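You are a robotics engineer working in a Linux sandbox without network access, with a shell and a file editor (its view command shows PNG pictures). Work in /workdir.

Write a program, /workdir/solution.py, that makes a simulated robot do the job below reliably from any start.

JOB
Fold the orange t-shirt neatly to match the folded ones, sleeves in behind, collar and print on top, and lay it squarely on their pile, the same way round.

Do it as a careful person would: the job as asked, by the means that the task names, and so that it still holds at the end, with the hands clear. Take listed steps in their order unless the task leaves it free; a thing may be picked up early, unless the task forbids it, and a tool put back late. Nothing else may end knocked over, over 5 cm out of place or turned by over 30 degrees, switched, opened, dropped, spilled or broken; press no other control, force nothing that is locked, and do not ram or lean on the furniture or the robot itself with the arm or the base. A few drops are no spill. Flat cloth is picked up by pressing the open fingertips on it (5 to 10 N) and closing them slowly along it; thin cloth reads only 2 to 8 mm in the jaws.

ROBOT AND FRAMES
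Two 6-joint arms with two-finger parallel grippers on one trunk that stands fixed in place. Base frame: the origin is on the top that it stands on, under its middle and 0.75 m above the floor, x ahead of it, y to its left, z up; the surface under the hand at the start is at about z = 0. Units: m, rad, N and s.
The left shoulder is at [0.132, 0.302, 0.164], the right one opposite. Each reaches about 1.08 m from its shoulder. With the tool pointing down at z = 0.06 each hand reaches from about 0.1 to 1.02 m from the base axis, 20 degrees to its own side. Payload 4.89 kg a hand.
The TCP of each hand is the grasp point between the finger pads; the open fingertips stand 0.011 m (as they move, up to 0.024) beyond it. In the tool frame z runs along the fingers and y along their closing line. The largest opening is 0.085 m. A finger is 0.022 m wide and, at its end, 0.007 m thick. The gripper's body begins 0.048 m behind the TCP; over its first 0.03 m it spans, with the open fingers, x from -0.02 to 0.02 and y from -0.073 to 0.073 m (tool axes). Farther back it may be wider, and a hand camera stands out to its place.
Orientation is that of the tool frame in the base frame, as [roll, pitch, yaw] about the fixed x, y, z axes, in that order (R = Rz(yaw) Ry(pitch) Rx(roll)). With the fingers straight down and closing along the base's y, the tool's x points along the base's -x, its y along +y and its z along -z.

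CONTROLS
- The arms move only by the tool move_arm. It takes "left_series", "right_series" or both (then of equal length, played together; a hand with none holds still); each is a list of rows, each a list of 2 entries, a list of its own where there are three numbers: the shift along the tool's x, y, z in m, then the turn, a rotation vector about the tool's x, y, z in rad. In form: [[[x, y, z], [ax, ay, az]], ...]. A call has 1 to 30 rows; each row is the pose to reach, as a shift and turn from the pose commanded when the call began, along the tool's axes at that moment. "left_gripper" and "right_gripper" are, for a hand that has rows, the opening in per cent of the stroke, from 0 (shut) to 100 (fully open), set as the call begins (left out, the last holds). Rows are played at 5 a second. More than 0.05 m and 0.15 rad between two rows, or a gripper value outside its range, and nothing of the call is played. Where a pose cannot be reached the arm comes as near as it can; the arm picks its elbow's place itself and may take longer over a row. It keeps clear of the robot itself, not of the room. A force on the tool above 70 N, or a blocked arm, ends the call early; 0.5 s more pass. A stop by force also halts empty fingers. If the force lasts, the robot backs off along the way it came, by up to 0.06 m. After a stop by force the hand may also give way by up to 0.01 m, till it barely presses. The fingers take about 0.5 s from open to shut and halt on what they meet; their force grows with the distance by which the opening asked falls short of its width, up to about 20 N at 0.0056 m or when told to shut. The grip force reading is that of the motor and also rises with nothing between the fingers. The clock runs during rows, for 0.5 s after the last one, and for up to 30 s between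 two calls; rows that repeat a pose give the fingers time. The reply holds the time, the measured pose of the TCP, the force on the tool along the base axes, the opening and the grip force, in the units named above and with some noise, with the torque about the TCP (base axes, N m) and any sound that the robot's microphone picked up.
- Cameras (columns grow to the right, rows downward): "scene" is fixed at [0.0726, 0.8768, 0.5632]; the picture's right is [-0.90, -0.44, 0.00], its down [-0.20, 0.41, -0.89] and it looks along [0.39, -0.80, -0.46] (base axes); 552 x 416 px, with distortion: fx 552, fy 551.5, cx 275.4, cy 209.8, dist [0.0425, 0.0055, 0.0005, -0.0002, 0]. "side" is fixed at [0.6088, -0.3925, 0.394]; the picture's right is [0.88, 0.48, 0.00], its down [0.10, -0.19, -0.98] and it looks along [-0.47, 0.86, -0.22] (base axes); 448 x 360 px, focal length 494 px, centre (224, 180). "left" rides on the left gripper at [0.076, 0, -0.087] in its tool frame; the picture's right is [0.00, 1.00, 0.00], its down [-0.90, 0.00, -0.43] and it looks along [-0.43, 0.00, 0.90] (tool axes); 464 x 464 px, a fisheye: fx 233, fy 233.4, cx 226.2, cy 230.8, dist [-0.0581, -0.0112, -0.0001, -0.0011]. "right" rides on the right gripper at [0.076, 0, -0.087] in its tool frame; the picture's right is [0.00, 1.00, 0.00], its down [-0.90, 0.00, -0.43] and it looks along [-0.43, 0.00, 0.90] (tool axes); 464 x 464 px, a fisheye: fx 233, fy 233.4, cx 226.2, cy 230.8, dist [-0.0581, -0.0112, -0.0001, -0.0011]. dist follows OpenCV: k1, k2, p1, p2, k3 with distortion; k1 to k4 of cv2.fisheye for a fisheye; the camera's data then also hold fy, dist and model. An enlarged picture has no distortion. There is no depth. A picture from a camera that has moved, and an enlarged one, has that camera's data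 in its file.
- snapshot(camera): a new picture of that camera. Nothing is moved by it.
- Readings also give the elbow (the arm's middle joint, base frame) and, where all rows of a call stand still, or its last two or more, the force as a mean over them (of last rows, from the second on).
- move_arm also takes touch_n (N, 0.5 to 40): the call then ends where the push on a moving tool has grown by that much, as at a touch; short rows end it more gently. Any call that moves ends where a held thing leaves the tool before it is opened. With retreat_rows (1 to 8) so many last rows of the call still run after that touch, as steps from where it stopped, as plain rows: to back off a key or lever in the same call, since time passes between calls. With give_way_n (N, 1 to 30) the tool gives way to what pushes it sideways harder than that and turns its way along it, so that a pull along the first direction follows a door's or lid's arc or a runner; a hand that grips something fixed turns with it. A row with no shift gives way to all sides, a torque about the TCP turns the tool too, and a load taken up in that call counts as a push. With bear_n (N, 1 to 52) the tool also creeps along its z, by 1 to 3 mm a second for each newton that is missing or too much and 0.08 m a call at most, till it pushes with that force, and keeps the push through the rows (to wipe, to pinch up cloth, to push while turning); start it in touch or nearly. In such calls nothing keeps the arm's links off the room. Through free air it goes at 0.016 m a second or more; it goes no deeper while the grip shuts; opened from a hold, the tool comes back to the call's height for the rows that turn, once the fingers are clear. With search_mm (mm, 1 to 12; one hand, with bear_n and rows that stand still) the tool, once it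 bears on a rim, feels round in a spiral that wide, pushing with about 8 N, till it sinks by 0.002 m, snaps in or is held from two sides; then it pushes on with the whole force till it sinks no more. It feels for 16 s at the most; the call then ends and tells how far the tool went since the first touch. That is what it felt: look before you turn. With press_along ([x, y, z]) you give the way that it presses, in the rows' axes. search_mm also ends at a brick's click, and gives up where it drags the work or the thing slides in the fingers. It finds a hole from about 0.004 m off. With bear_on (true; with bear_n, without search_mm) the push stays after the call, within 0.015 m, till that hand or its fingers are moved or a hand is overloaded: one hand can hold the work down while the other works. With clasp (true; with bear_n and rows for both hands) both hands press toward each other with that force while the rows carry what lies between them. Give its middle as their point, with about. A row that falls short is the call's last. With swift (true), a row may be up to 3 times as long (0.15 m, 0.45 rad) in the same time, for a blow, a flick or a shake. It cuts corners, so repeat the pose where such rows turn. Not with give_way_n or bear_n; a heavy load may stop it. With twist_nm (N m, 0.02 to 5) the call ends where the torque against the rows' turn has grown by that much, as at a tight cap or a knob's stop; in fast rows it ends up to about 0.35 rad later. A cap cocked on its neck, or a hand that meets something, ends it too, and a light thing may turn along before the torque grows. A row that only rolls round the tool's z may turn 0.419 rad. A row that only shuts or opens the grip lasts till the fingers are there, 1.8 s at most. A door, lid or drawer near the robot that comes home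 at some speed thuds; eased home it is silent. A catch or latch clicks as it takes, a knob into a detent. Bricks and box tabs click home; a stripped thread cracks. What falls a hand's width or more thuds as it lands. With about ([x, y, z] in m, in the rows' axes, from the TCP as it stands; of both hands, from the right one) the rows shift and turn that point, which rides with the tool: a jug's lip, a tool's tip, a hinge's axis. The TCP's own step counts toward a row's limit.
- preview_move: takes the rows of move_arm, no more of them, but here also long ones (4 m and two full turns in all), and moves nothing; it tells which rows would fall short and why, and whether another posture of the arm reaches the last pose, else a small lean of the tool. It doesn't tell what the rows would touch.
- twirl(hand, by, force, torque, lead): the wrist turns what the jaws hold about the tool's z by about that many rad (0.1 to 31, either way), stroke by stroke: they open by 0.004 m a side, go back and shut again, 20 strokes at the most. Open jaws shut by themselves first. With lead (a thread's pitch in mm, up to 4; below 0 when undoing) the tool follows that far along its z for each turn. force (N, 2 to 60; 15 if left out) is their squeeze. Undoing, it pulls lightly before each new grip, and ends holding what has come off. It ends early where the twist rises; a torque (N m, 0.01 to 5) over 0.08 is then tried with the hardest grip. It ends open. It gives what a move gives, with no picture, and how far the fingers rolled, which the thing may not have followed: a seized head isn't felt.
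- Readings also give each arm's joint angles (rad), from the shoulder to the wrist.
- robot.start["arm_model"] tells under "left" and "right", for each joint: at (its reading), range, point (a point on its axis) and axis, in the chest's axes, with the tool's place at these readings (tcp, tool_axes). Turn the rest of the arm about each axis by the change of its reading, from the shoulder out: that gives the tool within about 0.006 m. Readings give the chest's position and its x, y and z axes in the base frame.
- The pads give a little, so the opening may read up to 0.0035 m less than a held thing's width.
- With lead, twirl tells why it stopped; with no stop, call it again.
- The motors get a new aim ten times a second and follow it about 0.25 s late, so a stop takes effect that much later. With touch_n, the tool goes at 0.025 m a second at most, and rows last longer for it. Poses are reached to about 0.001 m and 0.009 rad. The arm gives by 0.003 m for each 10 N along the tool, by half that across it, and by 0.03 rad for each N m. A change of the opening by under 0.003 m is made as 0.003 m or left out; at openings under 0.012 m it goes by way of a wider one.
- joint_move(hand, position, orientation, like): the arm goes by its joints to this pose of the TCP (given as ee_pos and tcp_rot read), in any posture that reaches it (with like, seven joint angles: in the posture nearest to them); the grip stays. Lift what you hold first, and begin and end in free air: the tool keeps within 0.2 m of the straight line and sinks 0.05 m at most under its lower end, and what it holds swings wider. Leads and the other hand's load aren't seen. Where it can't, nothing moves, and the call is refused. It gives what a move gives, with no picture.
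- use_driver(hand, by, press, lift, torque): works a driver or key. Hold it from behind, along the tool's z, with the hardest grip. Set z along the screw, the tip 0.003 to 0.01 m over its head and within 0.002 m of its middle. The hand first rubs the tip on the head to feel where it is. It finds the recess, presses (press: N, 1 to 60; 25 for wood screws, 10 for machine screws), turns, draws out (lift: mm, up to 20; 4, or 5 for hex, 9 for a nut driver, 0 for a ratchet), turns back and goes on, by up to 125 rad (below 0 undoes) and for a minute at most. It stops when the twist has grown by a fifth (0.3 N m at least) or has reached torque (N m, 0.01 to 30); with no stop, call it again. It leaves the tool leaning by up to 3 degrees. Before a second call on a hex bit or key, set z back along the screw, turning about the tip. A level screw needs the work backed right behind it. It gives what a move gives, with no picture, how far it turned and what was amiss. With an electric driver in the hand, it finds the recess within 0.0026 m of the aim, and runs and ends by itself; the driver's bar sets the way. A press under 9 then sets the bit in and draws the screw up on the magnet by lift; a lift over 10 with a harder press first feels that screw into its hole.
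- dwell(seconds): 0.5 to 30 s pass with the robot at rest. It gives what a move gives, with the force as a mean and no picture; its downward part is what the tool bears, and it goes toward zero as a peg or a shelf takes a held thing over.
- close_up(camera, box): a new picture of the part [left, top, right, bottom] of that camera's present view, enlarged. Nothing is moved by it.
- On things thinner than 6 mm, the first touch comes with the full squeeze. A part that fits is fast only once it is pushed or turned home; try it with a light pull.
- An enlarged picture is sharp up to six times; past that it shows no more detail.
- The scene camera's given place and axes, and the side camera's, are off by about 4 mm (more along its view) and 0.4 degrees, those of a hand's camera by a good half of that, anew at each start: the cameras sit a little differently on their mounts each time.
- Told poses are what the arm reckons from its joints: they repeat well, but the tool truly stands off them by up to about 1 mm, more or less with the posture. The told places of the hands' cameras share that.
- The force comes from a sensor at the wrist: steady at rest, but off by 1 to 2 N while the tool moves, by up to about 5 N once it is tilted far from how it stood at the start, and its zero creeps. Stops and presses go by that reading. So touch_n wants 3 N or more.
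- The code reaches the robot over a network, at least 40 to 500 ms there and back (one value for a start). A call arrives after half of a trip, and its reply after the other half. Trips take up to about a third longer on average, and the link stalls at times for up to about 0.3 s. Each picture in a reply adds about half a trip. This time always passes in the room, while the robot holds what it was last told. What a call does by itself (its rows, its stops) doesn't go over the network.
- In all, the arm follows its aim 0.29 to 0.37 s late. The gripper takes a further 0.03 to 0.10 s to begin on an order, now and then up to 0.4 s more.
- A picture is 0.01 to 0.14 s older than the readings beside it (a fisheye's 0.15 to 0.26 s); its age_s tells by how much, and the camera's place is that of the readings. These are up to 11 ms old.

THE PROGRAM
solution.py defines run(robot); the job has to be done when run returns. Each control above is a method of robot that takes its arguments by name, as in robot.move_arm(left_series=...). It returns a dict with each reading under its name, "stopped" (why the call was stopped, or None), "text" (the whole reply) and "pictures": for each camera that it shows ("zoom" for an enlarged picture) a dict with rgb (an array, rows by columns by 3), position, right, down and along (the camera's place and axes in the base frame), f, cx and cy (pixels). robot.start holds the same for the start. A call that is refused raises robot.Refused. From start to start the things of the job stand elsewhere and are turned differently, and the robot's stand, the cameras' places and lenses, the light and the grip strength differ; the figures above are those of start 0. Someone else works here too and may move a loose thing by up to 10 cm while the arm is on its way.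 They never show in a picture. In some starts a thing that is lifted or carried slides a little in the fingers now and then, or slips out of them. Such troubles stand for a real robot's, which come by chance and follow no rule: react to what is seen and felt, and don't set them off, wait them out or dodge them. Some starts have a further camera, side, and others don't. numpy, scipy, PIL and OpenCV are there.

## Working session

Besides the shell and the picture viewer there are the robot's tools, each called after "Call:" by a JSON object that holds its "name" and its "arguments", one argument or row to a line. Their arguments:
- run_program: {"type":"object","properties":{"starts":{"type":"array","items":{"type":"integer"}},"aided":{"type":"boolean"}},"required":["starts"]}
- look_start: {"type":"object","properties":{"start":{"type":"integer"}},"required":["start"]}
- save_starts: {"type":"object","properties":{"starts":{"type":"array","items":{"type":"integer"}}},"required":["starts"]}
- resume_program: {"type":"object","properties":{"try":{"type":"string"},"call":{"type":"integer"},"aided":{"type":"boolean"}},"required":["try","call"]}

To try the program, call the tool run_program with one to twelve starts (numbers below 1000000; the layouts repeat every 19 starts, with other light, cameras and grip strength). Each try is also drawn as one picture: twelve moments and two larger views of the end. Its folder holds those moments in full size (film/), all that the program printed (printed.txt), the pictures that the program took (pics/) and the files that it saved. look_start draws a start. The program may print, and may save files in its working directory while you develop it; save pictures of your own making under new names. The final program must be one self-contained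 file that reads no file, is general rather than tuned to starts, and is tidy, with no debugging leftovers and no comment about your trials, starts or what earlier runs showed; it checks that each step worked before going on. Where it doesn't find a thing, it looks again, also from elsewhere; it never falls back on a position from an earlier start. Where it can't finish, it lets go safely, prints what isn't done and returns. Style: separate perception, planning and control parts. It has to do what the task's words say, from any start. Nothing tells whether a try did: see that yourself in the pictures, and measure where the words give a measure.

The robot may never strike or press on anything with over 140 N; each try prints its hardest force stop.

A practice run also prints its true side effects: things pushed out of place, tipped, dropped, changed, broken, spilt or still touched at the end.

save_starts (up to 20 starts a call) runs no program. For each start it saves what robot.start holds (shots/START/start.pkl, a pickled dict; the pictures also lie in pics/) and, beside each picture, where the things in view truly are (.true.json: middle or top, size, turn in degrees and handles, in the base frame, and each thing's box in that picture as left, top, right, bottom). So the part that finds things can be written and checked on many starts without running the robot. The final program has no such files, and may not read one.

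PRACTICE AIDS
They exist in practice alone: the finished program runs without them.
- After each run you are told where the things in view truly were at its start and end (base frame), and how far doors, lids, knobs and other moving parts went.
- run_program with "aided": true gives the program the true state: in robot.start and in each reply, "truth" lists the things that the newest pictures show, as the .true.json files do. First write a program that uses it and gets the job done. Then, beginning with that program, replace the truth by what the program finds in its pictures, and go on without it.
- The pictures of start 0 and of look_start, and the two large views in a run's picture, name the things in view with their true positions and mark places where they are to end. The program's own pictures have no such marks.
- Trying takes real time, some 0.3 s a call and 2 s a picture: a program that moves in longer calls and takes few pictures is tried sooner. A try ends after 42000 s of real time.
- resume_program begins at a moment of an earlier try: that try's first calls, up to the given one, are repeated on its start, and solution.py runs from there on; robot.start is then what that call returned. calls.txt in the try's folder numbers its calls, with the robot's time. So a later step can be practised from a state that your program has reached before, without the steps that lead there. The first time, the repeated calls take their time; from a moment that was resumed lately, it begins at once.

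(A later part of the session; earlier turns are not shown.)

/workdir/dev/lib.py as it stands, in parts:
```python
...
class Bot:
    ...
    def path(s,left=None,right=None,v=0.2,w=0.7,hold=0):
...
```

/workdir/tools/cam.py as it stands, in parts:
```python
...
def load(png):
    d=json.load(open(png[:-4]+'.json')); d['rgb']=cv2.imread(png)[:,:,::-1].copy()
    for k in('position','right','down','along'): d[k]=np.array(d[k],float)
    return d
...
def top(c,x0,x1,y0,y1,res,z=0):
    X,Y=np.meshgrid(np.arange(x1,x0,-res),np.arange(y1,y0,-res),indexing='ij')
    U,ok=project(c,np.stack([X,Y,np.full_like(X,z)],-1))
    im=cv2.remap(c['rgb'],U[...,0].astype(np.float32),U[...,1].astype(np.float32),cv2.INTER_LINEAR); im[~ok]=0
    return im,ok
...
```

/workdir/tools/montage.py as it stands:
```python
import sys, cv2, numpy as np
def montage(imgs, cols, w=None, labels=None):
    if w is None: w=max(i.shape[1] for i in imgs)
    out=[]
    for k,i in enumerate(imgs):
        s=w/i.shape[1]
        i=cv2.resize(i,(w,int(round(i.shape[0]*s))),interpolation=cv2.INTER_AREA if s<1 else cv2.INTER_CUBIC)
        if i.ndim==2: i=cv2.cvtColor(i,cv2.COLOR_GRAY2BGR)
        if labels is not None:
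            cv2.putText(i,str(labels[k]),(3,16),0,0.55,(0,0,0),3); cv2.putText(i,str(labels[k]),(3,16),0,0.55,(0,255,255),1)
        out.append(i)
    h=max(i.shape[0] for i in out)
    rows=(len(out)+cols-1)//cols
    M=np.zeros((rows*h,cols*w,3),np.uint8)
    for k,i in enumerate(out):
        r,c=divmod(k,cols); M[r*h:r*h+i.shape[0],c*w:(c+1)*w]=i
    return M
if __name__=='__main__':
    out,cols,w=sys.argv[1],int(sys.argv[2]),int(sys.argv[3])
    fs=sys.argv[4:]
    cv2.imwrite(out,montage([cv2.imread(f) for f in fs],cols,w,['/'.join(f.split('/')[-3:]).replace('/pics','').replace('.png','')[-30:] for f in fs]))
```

View /workdir/viz/a.png

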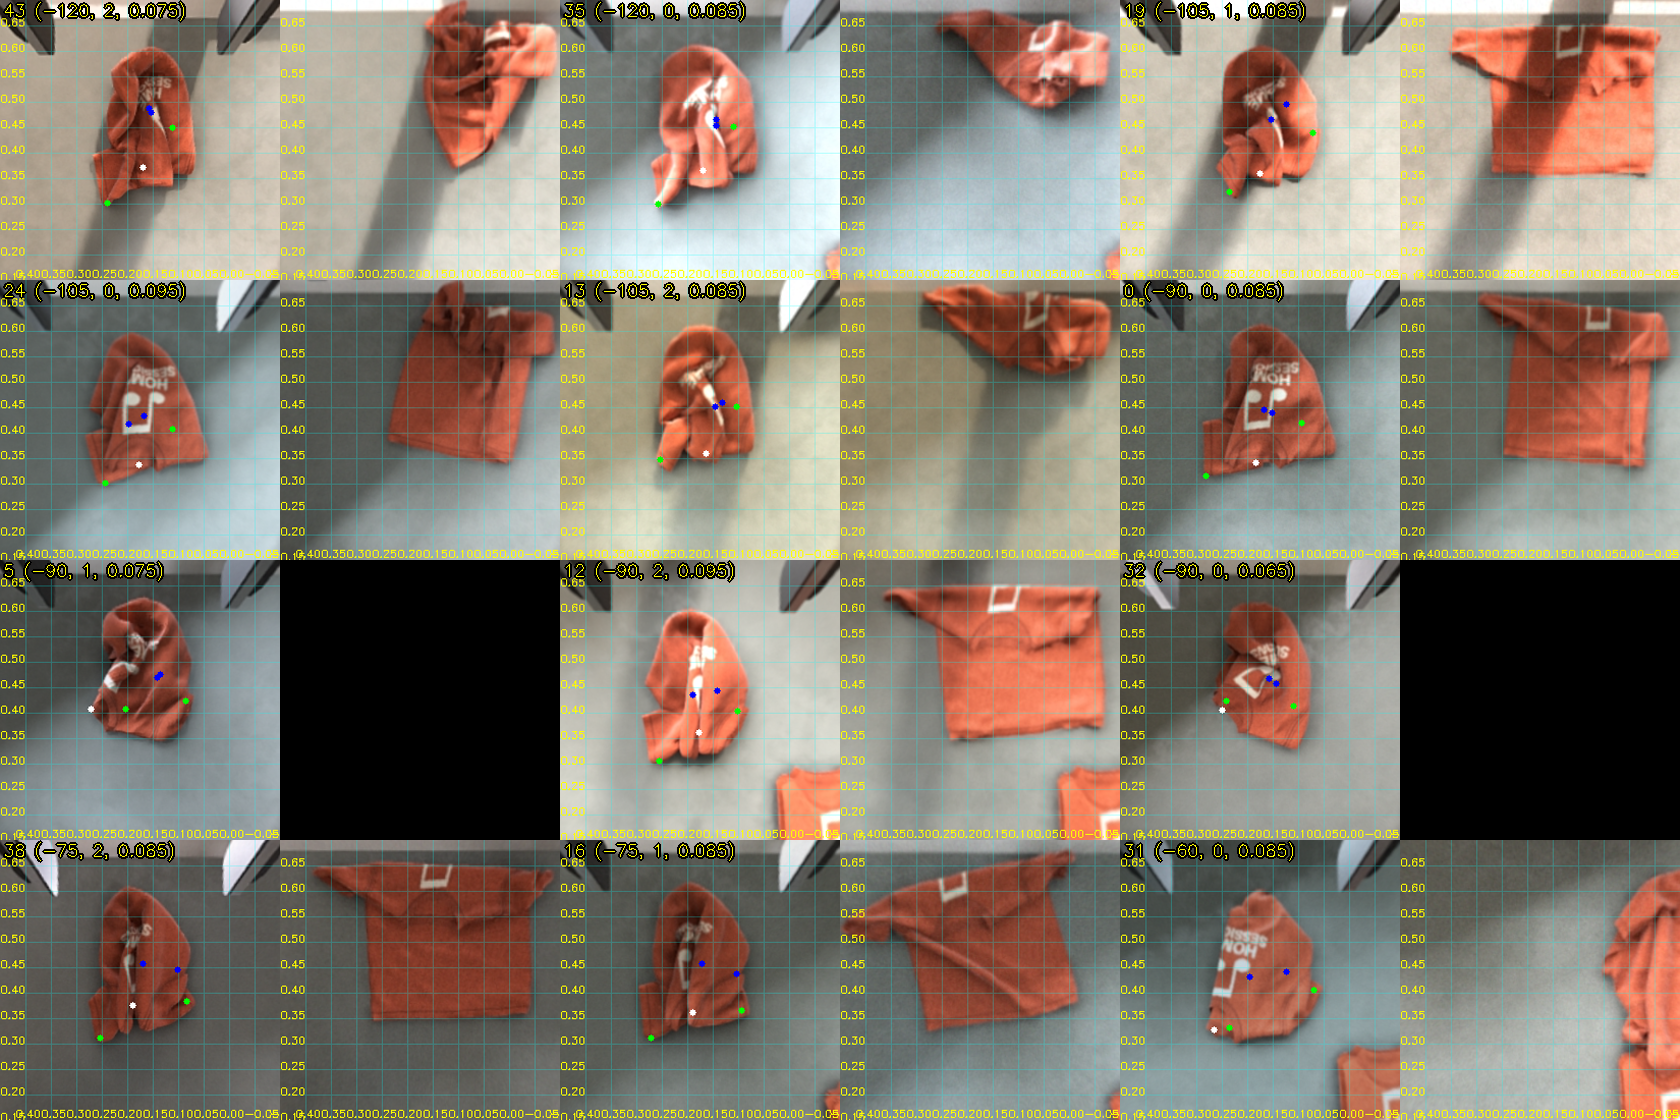

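```bash
cd /workdir; cat > /tmp/a.py <<'E'
import sys,pickle,glob
sys.path.insert(0,'/workdir/dev')
from lib import *
B=(-0.3,0.9,-0.5,0.7,0.004)
ims=[];L=[]
for i in (0,12,13,1,3,7,8,4,11,15):
    s=pickle.load(open(glob.glob('runs/01[56]_start%d/survey.pkl'%i)[0],'rb'))
    im,ok=top(s['right'],*B); f=np.log(cv2.GaussianBlur(im.astype(np.float32),(0,0),1.2)+6)
    g=f[...,1]-(f[...,0]+f[...,2])/2; r=f[...,0]-f[...,1]
    g-=np.median(g[140:190,170:200]); r-=np.median(r[140:190,170:200])
    ims+=[im[:,:,::-1].copy(),np.clip(128+g*1500,0,255).astype(np.uint8),np.clip(128-r*1000,0,255).astype(np.uint8)];L+=[i,'g','r']
cv2.imwrite('viz/a.png',montage(ims,6,280,L))
E
python3 /tmp/a.py; python3 - <<'E'
import pickle,numpy as np
for i in (0,7,12):
    s=pickle.load(open('/workdir/shots/%d/start.pkl'%i,'rb'))
    print(s['arm_model']['right']['joints'][0] if 'joints' in s['arm_model']['right'] else str(s['arm_model']['right'])[:400], s['chest position'])
print(s['text'][:1500])
E
```

```text
{'at': [0.69604, 0.1117, 0.0, 1.39557, 1.50849, 1.57027, 0.69464], 'range': [[-2.96706, 2.96706], [-1.65806, 1.95477], [0.0, 0.0], [0.03491, 2.86234], [-1.15192, 4.76475], [-2.96706, 2.96706], [-3.05433, 3.05433]], 'point': [[0.06, -0.42, 0.0], [-0.0285, -0.3141, 0.0], [-0.0285, -0.3141, 0.0], [0.0919, -0.3842, 0.4224], [0.3921, -0.1334, 0.4472], [0.3106, -0.0359, 0.4472], [0.3874, 0.0283, 0.3474] [0.0, -0.0001, 0.1638]
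{'at': [0.65014, 0.30788, 0.0, 1.3837, 1.6921, 1.57132, 0.65031], 'range': [[-2.96706, 2.96706], [-1.65806, 1.95477], [0.0, 0.0], [0.03491, 2.86234], [-1.15192, 4.76475], [-2.96706, 2.96706], [-3.05433, 3.05433]], 'point': [[0.06, -0.42, 0.0], [-0.0235, -0.3102, 0.0], [-0.0235, -0.3102, 0.0], [0.1583, -0.3365, 0.405], [0.4681, -0.1009, 0.3578], [0.3912, 0.0002, 0.3578], [0.4708, 0.0607, 0.2578]],  [0.0001, 0.0001, 0.1641]
{'at': [0.73391, 0.15638, 0.0, 1.39975, 1.55631, 1.5708, 0.73391], 'range': [[-2.96706, 2.96706], [-1.65806, 1.95477], [0.0, 0.0], [0.03491, 2.86234], [-1.15192, 4.76475], [-2.96706, 2.96706], [-3.05433, 3.05433]], 'point': [[0.06, -0.42, 0.0], [-0.0324, -0.3175, 0.0], [-0.0324, -0.3175, 0.0], [0.1045, -0.3705, 0.4198], [0.3955, -0.108, 0.4256], [0.3105, -0.0136, 0.4256], [0.3848, 0.0533, 0.3256]] [-0.0, 0.0001, 0.164]
t: 0.0
left_ee_pos: [0.4424, 0.4649, 0.3535]
left_tcp_rot: [-3.141, 0.0, -3.142]
left_force: [0.0, 0.0, 0.0]
left_ft_torque: [0.0, 0.0, 0.0]
left_opening: 0.0852
left_gripper_force: 0.0
left_joint angles: [-0.473, -0.311, 0.0, 1.813, 1.503, 1.571, -0.473]
left_elbow: [-0.053, 0.354, 0.5692]
right_ee_pos: [0.3849, 0.0535, 0.3474]
right_tcp_rot: [-3.141, 0.0, -3.142]
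right_force: [0.0, 0.0, 0.0]
right_ft_torque: [0.0, 0.0, 0.0]
right_opening: 0.0852
right_gripper_force: 0.0
right_joint angles: [0.733, 0.157, 0.0, 1.4, 1.557, 1.571, 0.733]
right_elbow: [0.1039, -0.3698, 0.584]
chest position: [-0.0, 0.0001, 0.164]
chest axes: [[1.0, 0.0, 0.0], [0.0, 1.0, 0.0], [0.0, 0.0, 1.0]]
```

View /workdir/viz/a.png

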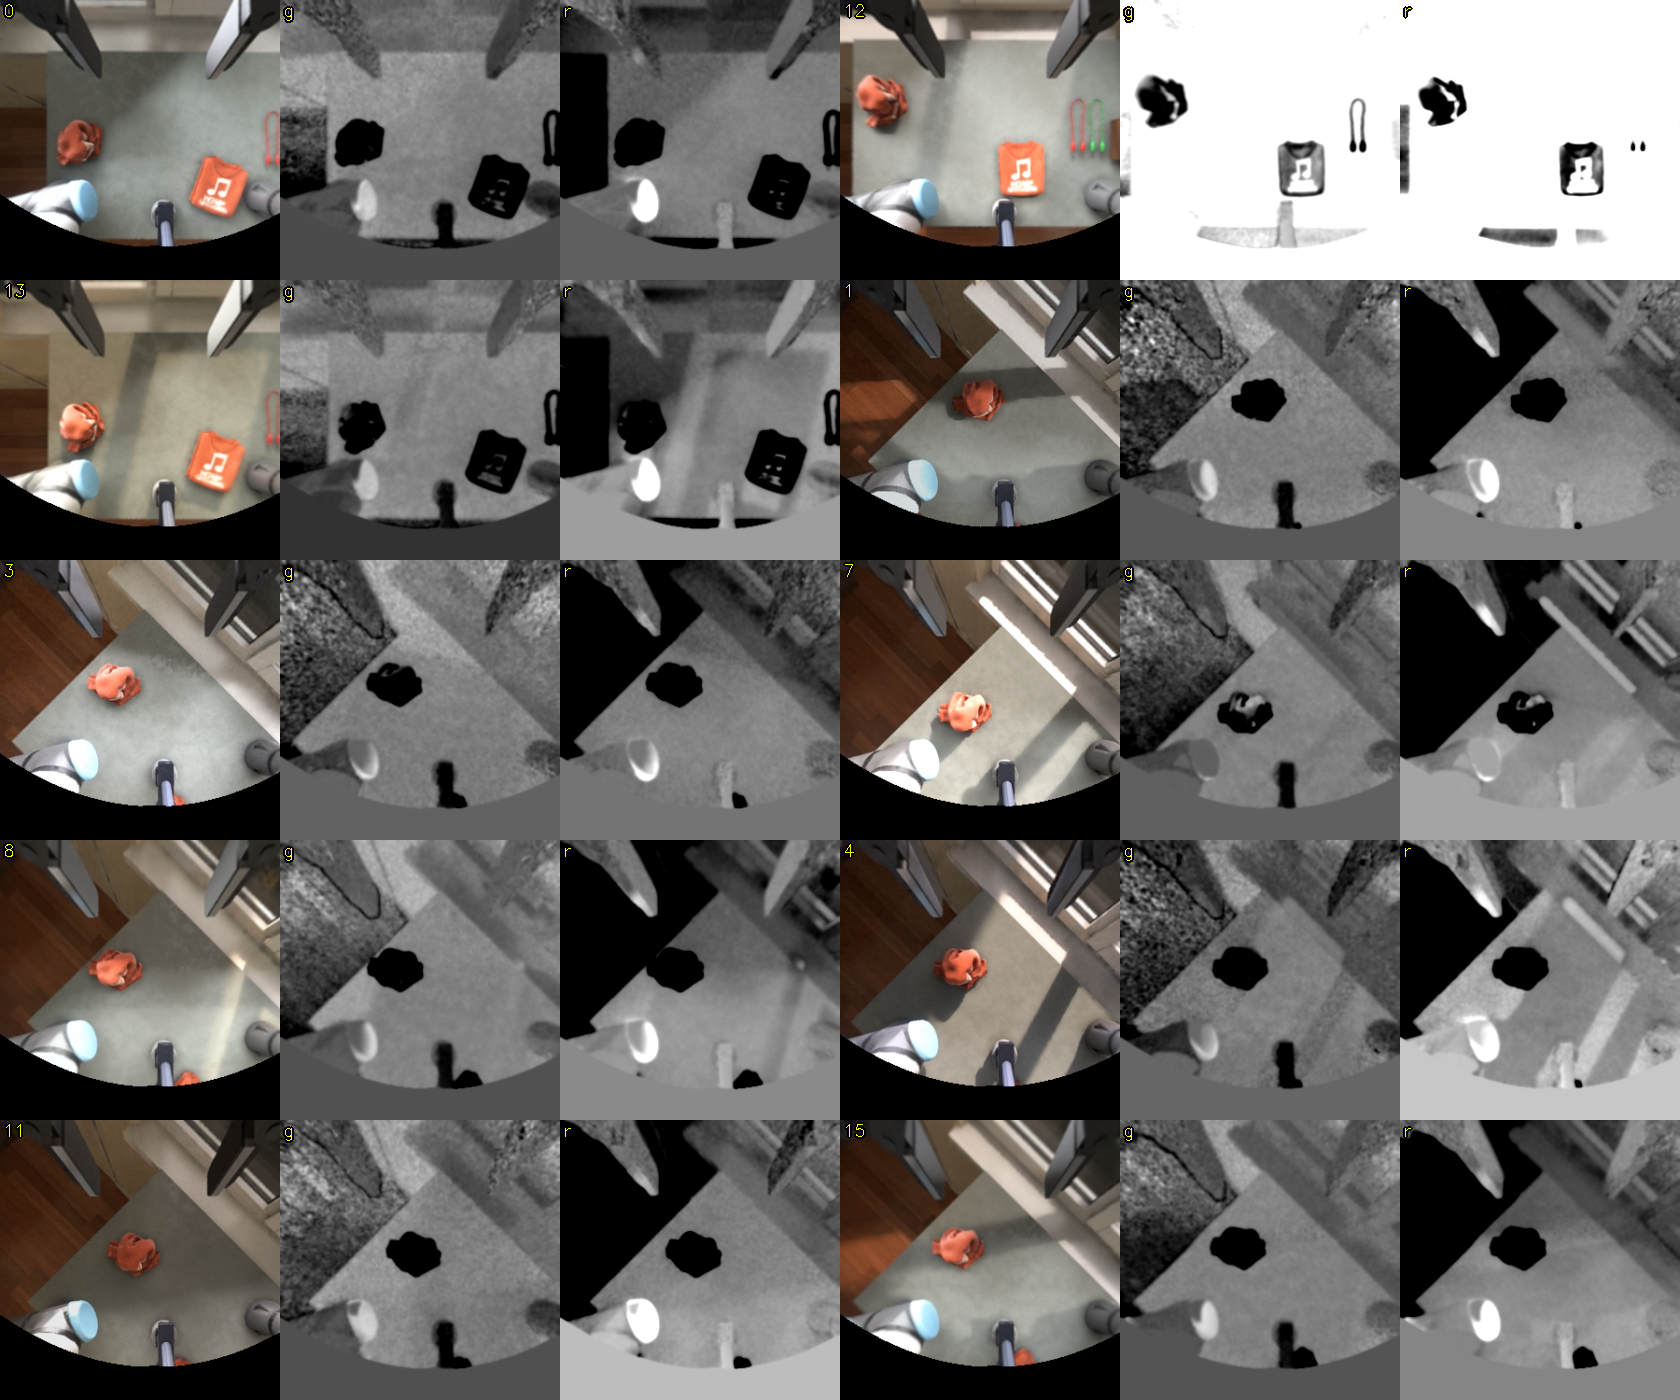

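```bash
mkdir -p /workdir/src; cd /workdir/src; cat > 0_head.py <<'E'
"""Fold the orange t-shirt like the folded ones and lay it on their pile.

The shirt is drawn out of its heap, spread face down in a free lane of the table, folded in from both sides
and then in half, and drawn by its fold onto the pile. Every step starts from a new picture.

A hand's pose is (x, y, z, yaw, lean x, lean y). At yaw 0 the fingers close along y and the camera rides on
the -x side. The lean is how far the wrist is tipped away from above the fingertips, in rad.
"""

import itertools
from dataclasses import dataclass

import cv2
import numpy as np
from scipy import ndimage, optimize
from scipy.spatial.transform import Rotation


class Trouble(Exception):
    """A step did not work out; the message says what is amiss."""


class Slipped(Trouble):
    """The cloth has left a hand's fingers."""


# ======================================================================================================
# Geometry of the robot and the shirt
# ======================================================================================================

UP = np.array([0.0, 0.0, 1.0])
FINGERS_DOWN = np.diag([-1.0, 1.0, -1.0])
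QUARTER = np.pi / 2

HANDS = ("left", "right")
OTHER = {"left": "right", "right": "left"}
SIDE = {"left": 1.0, "right": -1.0}
SHOULDER = {hand: np.array([0.06, 0.42 * SIDE[hand], 0.164]) for hand in HANDS}
UPPER_ARM, FOREARM, WRIST_OFFSET, WRIST_LINK, TOOL_LENGTH = 0.425, 0.392, 0.134, 0.1, 0.242
STROKE = 0.085
CAMERA_PLACE = np.array([0.076, 0.0, -0.087])
CAMERA_AXIS = np.array([-0.43, 0.0, 0.903])

# Radius and number of the balls that stand for each link, from the arm's foot to its wrist.
LINKS = ((0.072, 3), (0.06, 4), (0.052, 9), (0.06, 4), (0.042, 9), (0.042, 4), (0.042, 3), (0.042, 4))
# Balls for the gripper and its camera: x, y, z in the tool frame, how y follows the opening, and radius.
GRIPPER = np.array(
    [[0.0, side * y, z, side * follow, radius] for side in (-1, 1) for y, z, follow, radius in
     ((0.004, 0.006, 0.5, 0.014), (0.006, -0.014, 0.5, 0.016), (0.016, -0.04, 0.43, 0.019),
      (0.036, -0.066, 0.17, 0.022), (0.015, -0.08, 0.0, 0.03))]
    + [[0.04, 0.0, -0.11, 0.0, 0.022], [0.078, 0.0, -0.097, 0.0, 0.026]])
BALL_RADII = np.concatenate([np.full(count, radius) for radius, count in LINKS] + [GRIPPER[:, 4]])
NEAR_BALLS, ARM_BALLS, WRIST_BALLS = slice(0, 16), slice(7, None), slice(29, None)

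# The post between the arms, its foot and its bracket, as capsules: two ends and a radius.
POST = (((-0.007, 0.0, 0.1), (-0.217, 0.0, 1.0), 0.018),
        ((0.0, 0.0, 0.0), (0.0, 0.0, 0.025), 0.052),
        ((0.052, 0.0, 0.095), (-0.03, 0.0, 0.095), 0.028),
        ((-0.06, 0.0, 0.1), (-0.068, 0.0, 0.1), 0.034))

# The window stands this far beyond the table's edge, and its handle within these heights.
WINDOW_SETBACK, HANDLE_SETBACK, HANDLE_HEIGHTS = 0.133, 0.1, (0.3, 0.46)

# Half of the flat shirt's outline without the sleeves: along from the hem, and across from the middle.
HEM_HALF, BODY_LENGTH, ARMPIT = 0.155, 0.435, 0.255
BODY_SIDE = ((0.0, HEM_HALF), (ARMPIT, 0.16))
SHOULDER_LINE = ((0.435, 0.055), (0.403, 0.125))
SLEEVE_MIDDLE, SLEEVE_END = 0.315, 0.215
FOLD_LINE = 0.09
PILE_HEIGHT, PACKET_HEIGHT = 0.042, 0.025


def unit(angle):
    return np.stack([np.cos(angle), np.sin(angle)], axis=-1)


def heading(vector):
    return np.arctan2(vector[..., 1], vector[..., 0])


def length(vector):
    return np.linalg.norm(vector, axis=-1)


def wrap(angle):
    return (angle + np.pi) % (2 * np.pi) - np.pi


def turned(points, angle):
    points = np.asarray(points, float)
    return points[..., :1] * unit(angle) + points[..., 1:] * unit(angle + QUARTER)


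def shortfall(value, wanted):
    return np.maximum(wanted - value, 0.0)


@dataclass
class Frame:
    """A place and a direction on the table; its coordinates run along that direction and to its left."""

    origin: np.ndarray
    angle: float

    def to_base(self, local):
        return self.origin + turned(local, self.angle)

    def to_local(self, points):
        return turned(points - self.origin, -self.angle)

    def pose(self, along, across, z, yaw=0.0, lean=(0.0, 0.0)):
        return np.array([*self.to_base((along, across)), z, self.angle + yaw, *turned(lean, self.angle)])


@dataclass
class Packet:
    """A folded shirt: its frame lies in its middle and points to its collar."""

    frame: Frame
    size: np.ndarray

    def corners(self, grow=0.0):
        return self.frame.to_base(np.array([(1, 1), (-1, 1), (-1, -1), (1, -1)]) * (self.size / 2 + grow))


def tool_axes(poses):
    """Rotation matrices of the tool for poses of any leading shape."""
    flat = poses.reshape(-1, 6)
    zero = np.zeros(len(flat))
    lean = Rotation.from_rotvec(np.stack([-flat[:, 5], flat[:, 4], zero], axis=-1))
    yaw = Rotation.from_rotvec(np.stack([zero, zero, flat[:, 3]], axis=-1))
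    return ((lean * yaw).as_matrix() @ FINGERS_DOWN).reshape(poses.shape[:-1] + (3, 3))


def fingertip_reach(opening, lean):
    """How far the lowest edge of the fingertips lies under the TCP."""
    beyond = np.sqrt(0.057 ** 2 - (opening / 2 - 0.005) ** 2) - 0.033
    return beyond * np.cos(lean) + 0.011 * np.sin(lean)


def arm_balls(hand, poses, opening=0.045):
    """Centres of the balls that stand for an arm at these poses, and how far it is from its joints' limits."""
    side, shoulder = SIDE[hand], SHOULDER[hand]
    tcp, axes = poses[..., :3], tool_axes(poses)
    fingers = axes[..., 2]
    wrist = tcp - TOOL_LENGTH * fingers
    span = length((wrist - shoulder)[..., :2])
    swing = heading(wrist - shoulder) + side * np.arcsin(WRIST_OFFSET / np.maximum(span, WRIST_OFFSET))
    out = np.stack([np.cos(swing), np.sin(swing), 0 * swing], axis=-1)
    inward = side * np.cross(out, UP)

    def raised(angle):
        return np.cos(angle)[..., None] * out + np.sin(angle)[..., None] * UP

    knuckle = wrist - WRIST_LINK * raised(np.arctan2((fingers * out).sum(-1), -fingers[..., 2]))
    ahead, above = ((knuckle - shoulder) * out).sum(-1), knuckle[..., 2] - shoulder[2]
    reach = np.hypot(ahead, above)
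    bend = np.clip((UPPER_ARM ** 2 + reach ** 2 - FOREARM ** 2) / (2 * UPPER_ARM * reach), -1, 1)
    elbow = shoulder + UPPER_ARM * raised(np.arctan2(above, ahead) + np.arccos(bend))
    forearm_end, shoulder = knuckle - WRIST_OFFSET * inward, shoulder + 0 * out
    ends = ((shoulder - 0.13 * UP, shoulder + 0.01 * UP), (shoulder, shoulder + 0.15 * inward),
            (shoulder + 0.138 * inward, elbow + 0.138 * inward), (elbow + 0.15 * inward, elbow),
            (elbow + 0.007 * inward, forearm_end + 0.007 * inward), (forearm_end - 0.01 * inward, knuckle),
            (1.15 * knuckle - 0.15 * wrist, wrist), (wrist - 0.015 * fingers, tcp - 0.11 * fingers))
    links = [np.linspace(first, last, count, axis=-2) for (first, last), (_, count) in zip(ends, LINKS)]
    gripper = GRIPPER[:, :3] + opening * np.outer(GRIPPER[:, 3], (0, 1, 0))
    gripper = tcp[..., None, :] + gripper @ np.swapaxes(axes, -1, -2)
    roll = np.abs(swing - poses[..., 3])
    slack = np.min([0.83 - reach, reach - 0.11, span - 0.13, 0.15 * (3.05 - roll)], axis=0)
    return np.concatenate(links + [gripper], axis=-2), slack


def post_gap(points):
    gaps = []
    for first, last, radius in POST:
        axis, offset = np.subtract(last, first), points - first
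        along = np.clip(offset @ axis / (axis @ axis), 0, 1)
        gaps.append(length(offset - along[..., None] * axis) - radius)
    return np.min(gaps, axis=0)


def ball_gap(centres, part, other_centres, other_part):
    """The least gap between a part of one arm's balls and a part of another's."""
    a, b = centres[..., part, :].astype(np.float32), other_centres[..., other_part, :].astype(np.float32)
    squares = (a * a).sum(-1)[..., None] + (b * b).sum(-1)[..., None, :] - 2 * a @ np.swapaxes(b, -1, -2)
    radii = (BALL_RADII[part, None] + BALL_RADII[other_part]).astype(np.float32)
    return (np.sqrt(np.maximum(squares, 0)) - radii).min(axis=(-1, -2))


E
cat > /workdir/solution.py <<'E'
import sys,pickle
exec(open('/workdir/src/0_head.py').read())
def run(robot):
    rng=np.random.default_rng(1); out=[]; r=robot.start
    def cur(h): return np.array(r[h+'_ee_pos']),Rotation.from_euler('xyz',r[h+'_tcp_rot']).as_matrix()
    def rows(h,Q):
        p,R=cur(h); return [[(R.T@(q[:3]-p)).tolist(),Rotation.from_matrix(R.T@tool_axes(q)).as_rotvec().tolist()] for q in Q]
    def gaps(Q):
        B={h:arm_balls(h,Q[h],0.085) for h in HANDS}
        g={}
        for h in HANDS:
            c,s=B[h]; g[h+'_slack']=s; g[h+'_post']=(post_gap(c[...,ARM_BALLS,:])-BALL_RADII[ARM_BALLS]).min(-1); g[h+'_own']=ball_gap(c,WRIST_BALLS,c,NEAR_BALLS)
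        g['both']=ball_gap(B['left'][0],slice(None),B['right'][0],slice(None))
        return g
    S={h:np.array([*cur(h)[0],0,0,0]) for h in HANDS}
    def rnd(lo,hi,y=2.4):
        l=rng.uniform(0,0.45)*unit(rng.uniform(0,7)); return np.array([*rng.uniform(lo,hi),rng.uniform(-y,y),*l])
    for kind,n in(('post',70),('own',70),('both',90),('slack',30)):
        k=0
        while k<n:
            Q=dict(S)
            if kind=='post': Q['right']=rnd((-0.35,-0.25,0.03),(0.25,0.15,0.2))
            elif kind=='own': Q['right']=rnd((-0.2,-0.35,0.03),(0.3,-0.1,0.3))
            elif kind=='slack': Q['right']=rnd((0.3,-0.3,0.03),(0.9,0.1,0.55),2.9)
            else:
                Q['right']=rnd((0.15,-0.15,0.03),(0.55,0.25,0.15)); Q['left']=rnd(Q['right'][:3]-[0.25,0.1,0],Q['right'][:3]+[0.25,0.25,0.01])
            g=gaps(Q); m=min(g,key=g.get)
            if not m.endswith(kind) or not -0.02<g[m]<0.055 or sorted(g.values())[1]<0.06: continue
            via={h:(S[h]+Q[h])/2 for h in HANDS}
            if kind in('post','own'): via['right']=np.array([0.22,-0.13,0.3,Q['right'][3]/2,0,0])
            T={h:np.concatenate([np.linspace(S[h],via[h],10),np.linspace(via[h],Q[h],15)]) for h in HANDS}
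            G=gaps(T); 
            if min(v[:-1].min() for v in G.values())<g[m] : continue
            a={h+'_series':rows(h,[via[h],Q[h]]) for h in (HANDS if kind=='both' else ['right'])}
            t=robot.preview_move(**a)['text']; out.append((kind,float(g[m]),Q,t)); k+=1
    pickle.dump(out,open('cal.pkl','wb'))
E
```

```text
(no output)
```

Call:
{"name": "run_program", "arguments": {
  "starts": [0],
  "aided": true
}}

```text
start 0: the program ran to its end; ended at 70 s after 260 calls; force stops 0; side effects: none; picture: runs/017_start0/film.png
truly, at the start (base frame, m): orange t-shirt middle [0.285, 0.34, 0.034], its own corners (two of the hem, then the upper outer ends) [[0.365, 0.335, 0.001], [0.293, 0.332, 0.001], [0.243, 0.441, 0.001], [0.331, 0.273, 0.001]], the middle of its top edge [0.206, 0.361, 0.01], 18% lying open; window handle middle [0.779, 0.006, 0.377], turned to 0.0 degrees (shut 0.0, open 90.0)
truly, at the end (base frame, m): orange t-shirt middle [0.285, 0.34, 0.034], its own corners (two of the hem, then the upper outer ends) [[0.365, 0.335, 0.001], [0.293, 0.332, 0.001], [0.243, 0.441, 0.001], [0.331, 0.273, 0.001]], the middle of its top edge [0.206, 0.361, 0.01], 18% lying open; window handle middle [0.779, 0.006, 0.377], turned to 0.0 degrees (shut 0.0, open 90.0)
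truly, parts that move: window handle turns from 0 (shut) to 90 (open) degrees: 0 at the start, 0 to 0 on the way, 0 at the end
```

```bash
cd /workdir; python3 - <<'E'
import pickle,re,numpy as np
o=pickle.load(open('runs/017_start0/cal.pkl','rb'))
print(set(re.sub(r'[-\d.]+','#',t)[:260] for *_,t in o))
for kind in('post','own','both','slack'):
    L=sorted([(g,'short' in t.split('.')[0] and 'would fall short' in t) for k,g,Q,t in o if k==kind])
    L=sorted([(g,'would fall short' in t) for k,g,Q,t in o if k==kind])
    print(kind,' '.join('%d%s'%(g*1000,'X' if b else '') for g,b in L))
E
```

```text
{'every row is in reach', 'left hand would fall short: row # (row #: the arm would meet the other arm; short by # m and # rad; another posture of the arm reaches the last pose)\nright hand would fall short: row # (row #: the arm would meet the other arm; short by # m and # rad; no clear ', 'right hand would fall short: row # (row #: joint # at its end (# is at the shoulder); short by # m and # rad; no clear posture reaches the last pose from here; it does with the tool turned by [#, #, #] rad about the base axes)', "right hand would fall short: row # (row #: the arm would meet the robot's body; short by # m and # rad; another posture of the arm reaches the last pose)", 'right hand would fall short: row # (row #: the arm would meet the other arm; short by # m and # rad; no clear posture reaches the last pose from here; it does with the tool turned by [#, #, #] rad about the base axes)', "right hand would fall short: row # (row #: the arm would meet the robot's body; short by # m and # rad; no clear posture reaches the last pose from here)", 'right hand would fall short: row # (row #: joint # at its end (# is at the shoulder); short by # m and # rad; another posture of the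 arm reaches the last pose)', 'left hand would fall short: row # (row #: the arm would meet the other arm; short by # m and # rad; another posture of the arm reaches the last pose)', 'left hand would fall short: row # (row #: the arm would meet the other arm; short by # m and # rad; another posture of the arm reaches the last pose)\nright hand would fall short: row # (row #: the arm would meet the other arm; short by # m and # rad; another p', "right hand would fall short: row # (row #: the arm would meet the robot's body; short by # m and # rad; no clear posture reaches the last pose from here; it does with the tool turned by [#, #, #] rad about the base axes)", 'left hand would fall short: row # (row #: the arm would meet the other arm; short by # m and # rad; no clear posture reaches the last pose from here; it does with the tool turned by [#, #, #] rad about the base axes)'}
post -19X -18X -16X -15X -11X -11X -11 -11X -10X -9X -9X -7 -7X -4 -1 0 0X 1 2 4X 5 7 9 9 9 12 13 16 19 20 21 21 22 22 22 23 23 23 25 27 27 29 29 30 31 32 32 32 34 36 36 36 37 42 43 43 44 44 45 46 46 46 46 47 49 50 52 53 53 54
own -16X -8X -3X -1X 1X 3X 4X 7X 8X 9X 10X 10X 11X 12X 12X 12X 14X 14 15 16 16 17 19X 20 21 23X 24X 26 26 27 27 29 30 30 32 33 33 34 34 36 36 38 38 39 39 39 40 41 43 43 43 44 45 46 46 47 48 48 48 49 49 51 51 51 52 53 54 54 54 54
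both -19X -19X -18X -18 -16X -16 -15 -14X -14 -12 -11 -7 -6X -6 -5X -4X -3X -3 -2 0 0 1 2 2 3 3 3 4 5X 5 5 6 6 6 6 6 7 8 10 10 11 13 14 15 17 19 19 19 19 20 20 21 21 21 21 22 23 23 25 25 26 27 29 29 30 31 32 32 33 35 37 37 38 39 41 43 44 46 47 47 47 48 49 49 49 49 51 51 53 54
slack -18X -14X -14X -14X -13X -9X -6X -3X -1X 8X 9 12 16 17 21 22 23 24 27 28 28 33 37 42 42 42 45 47 49 54
```

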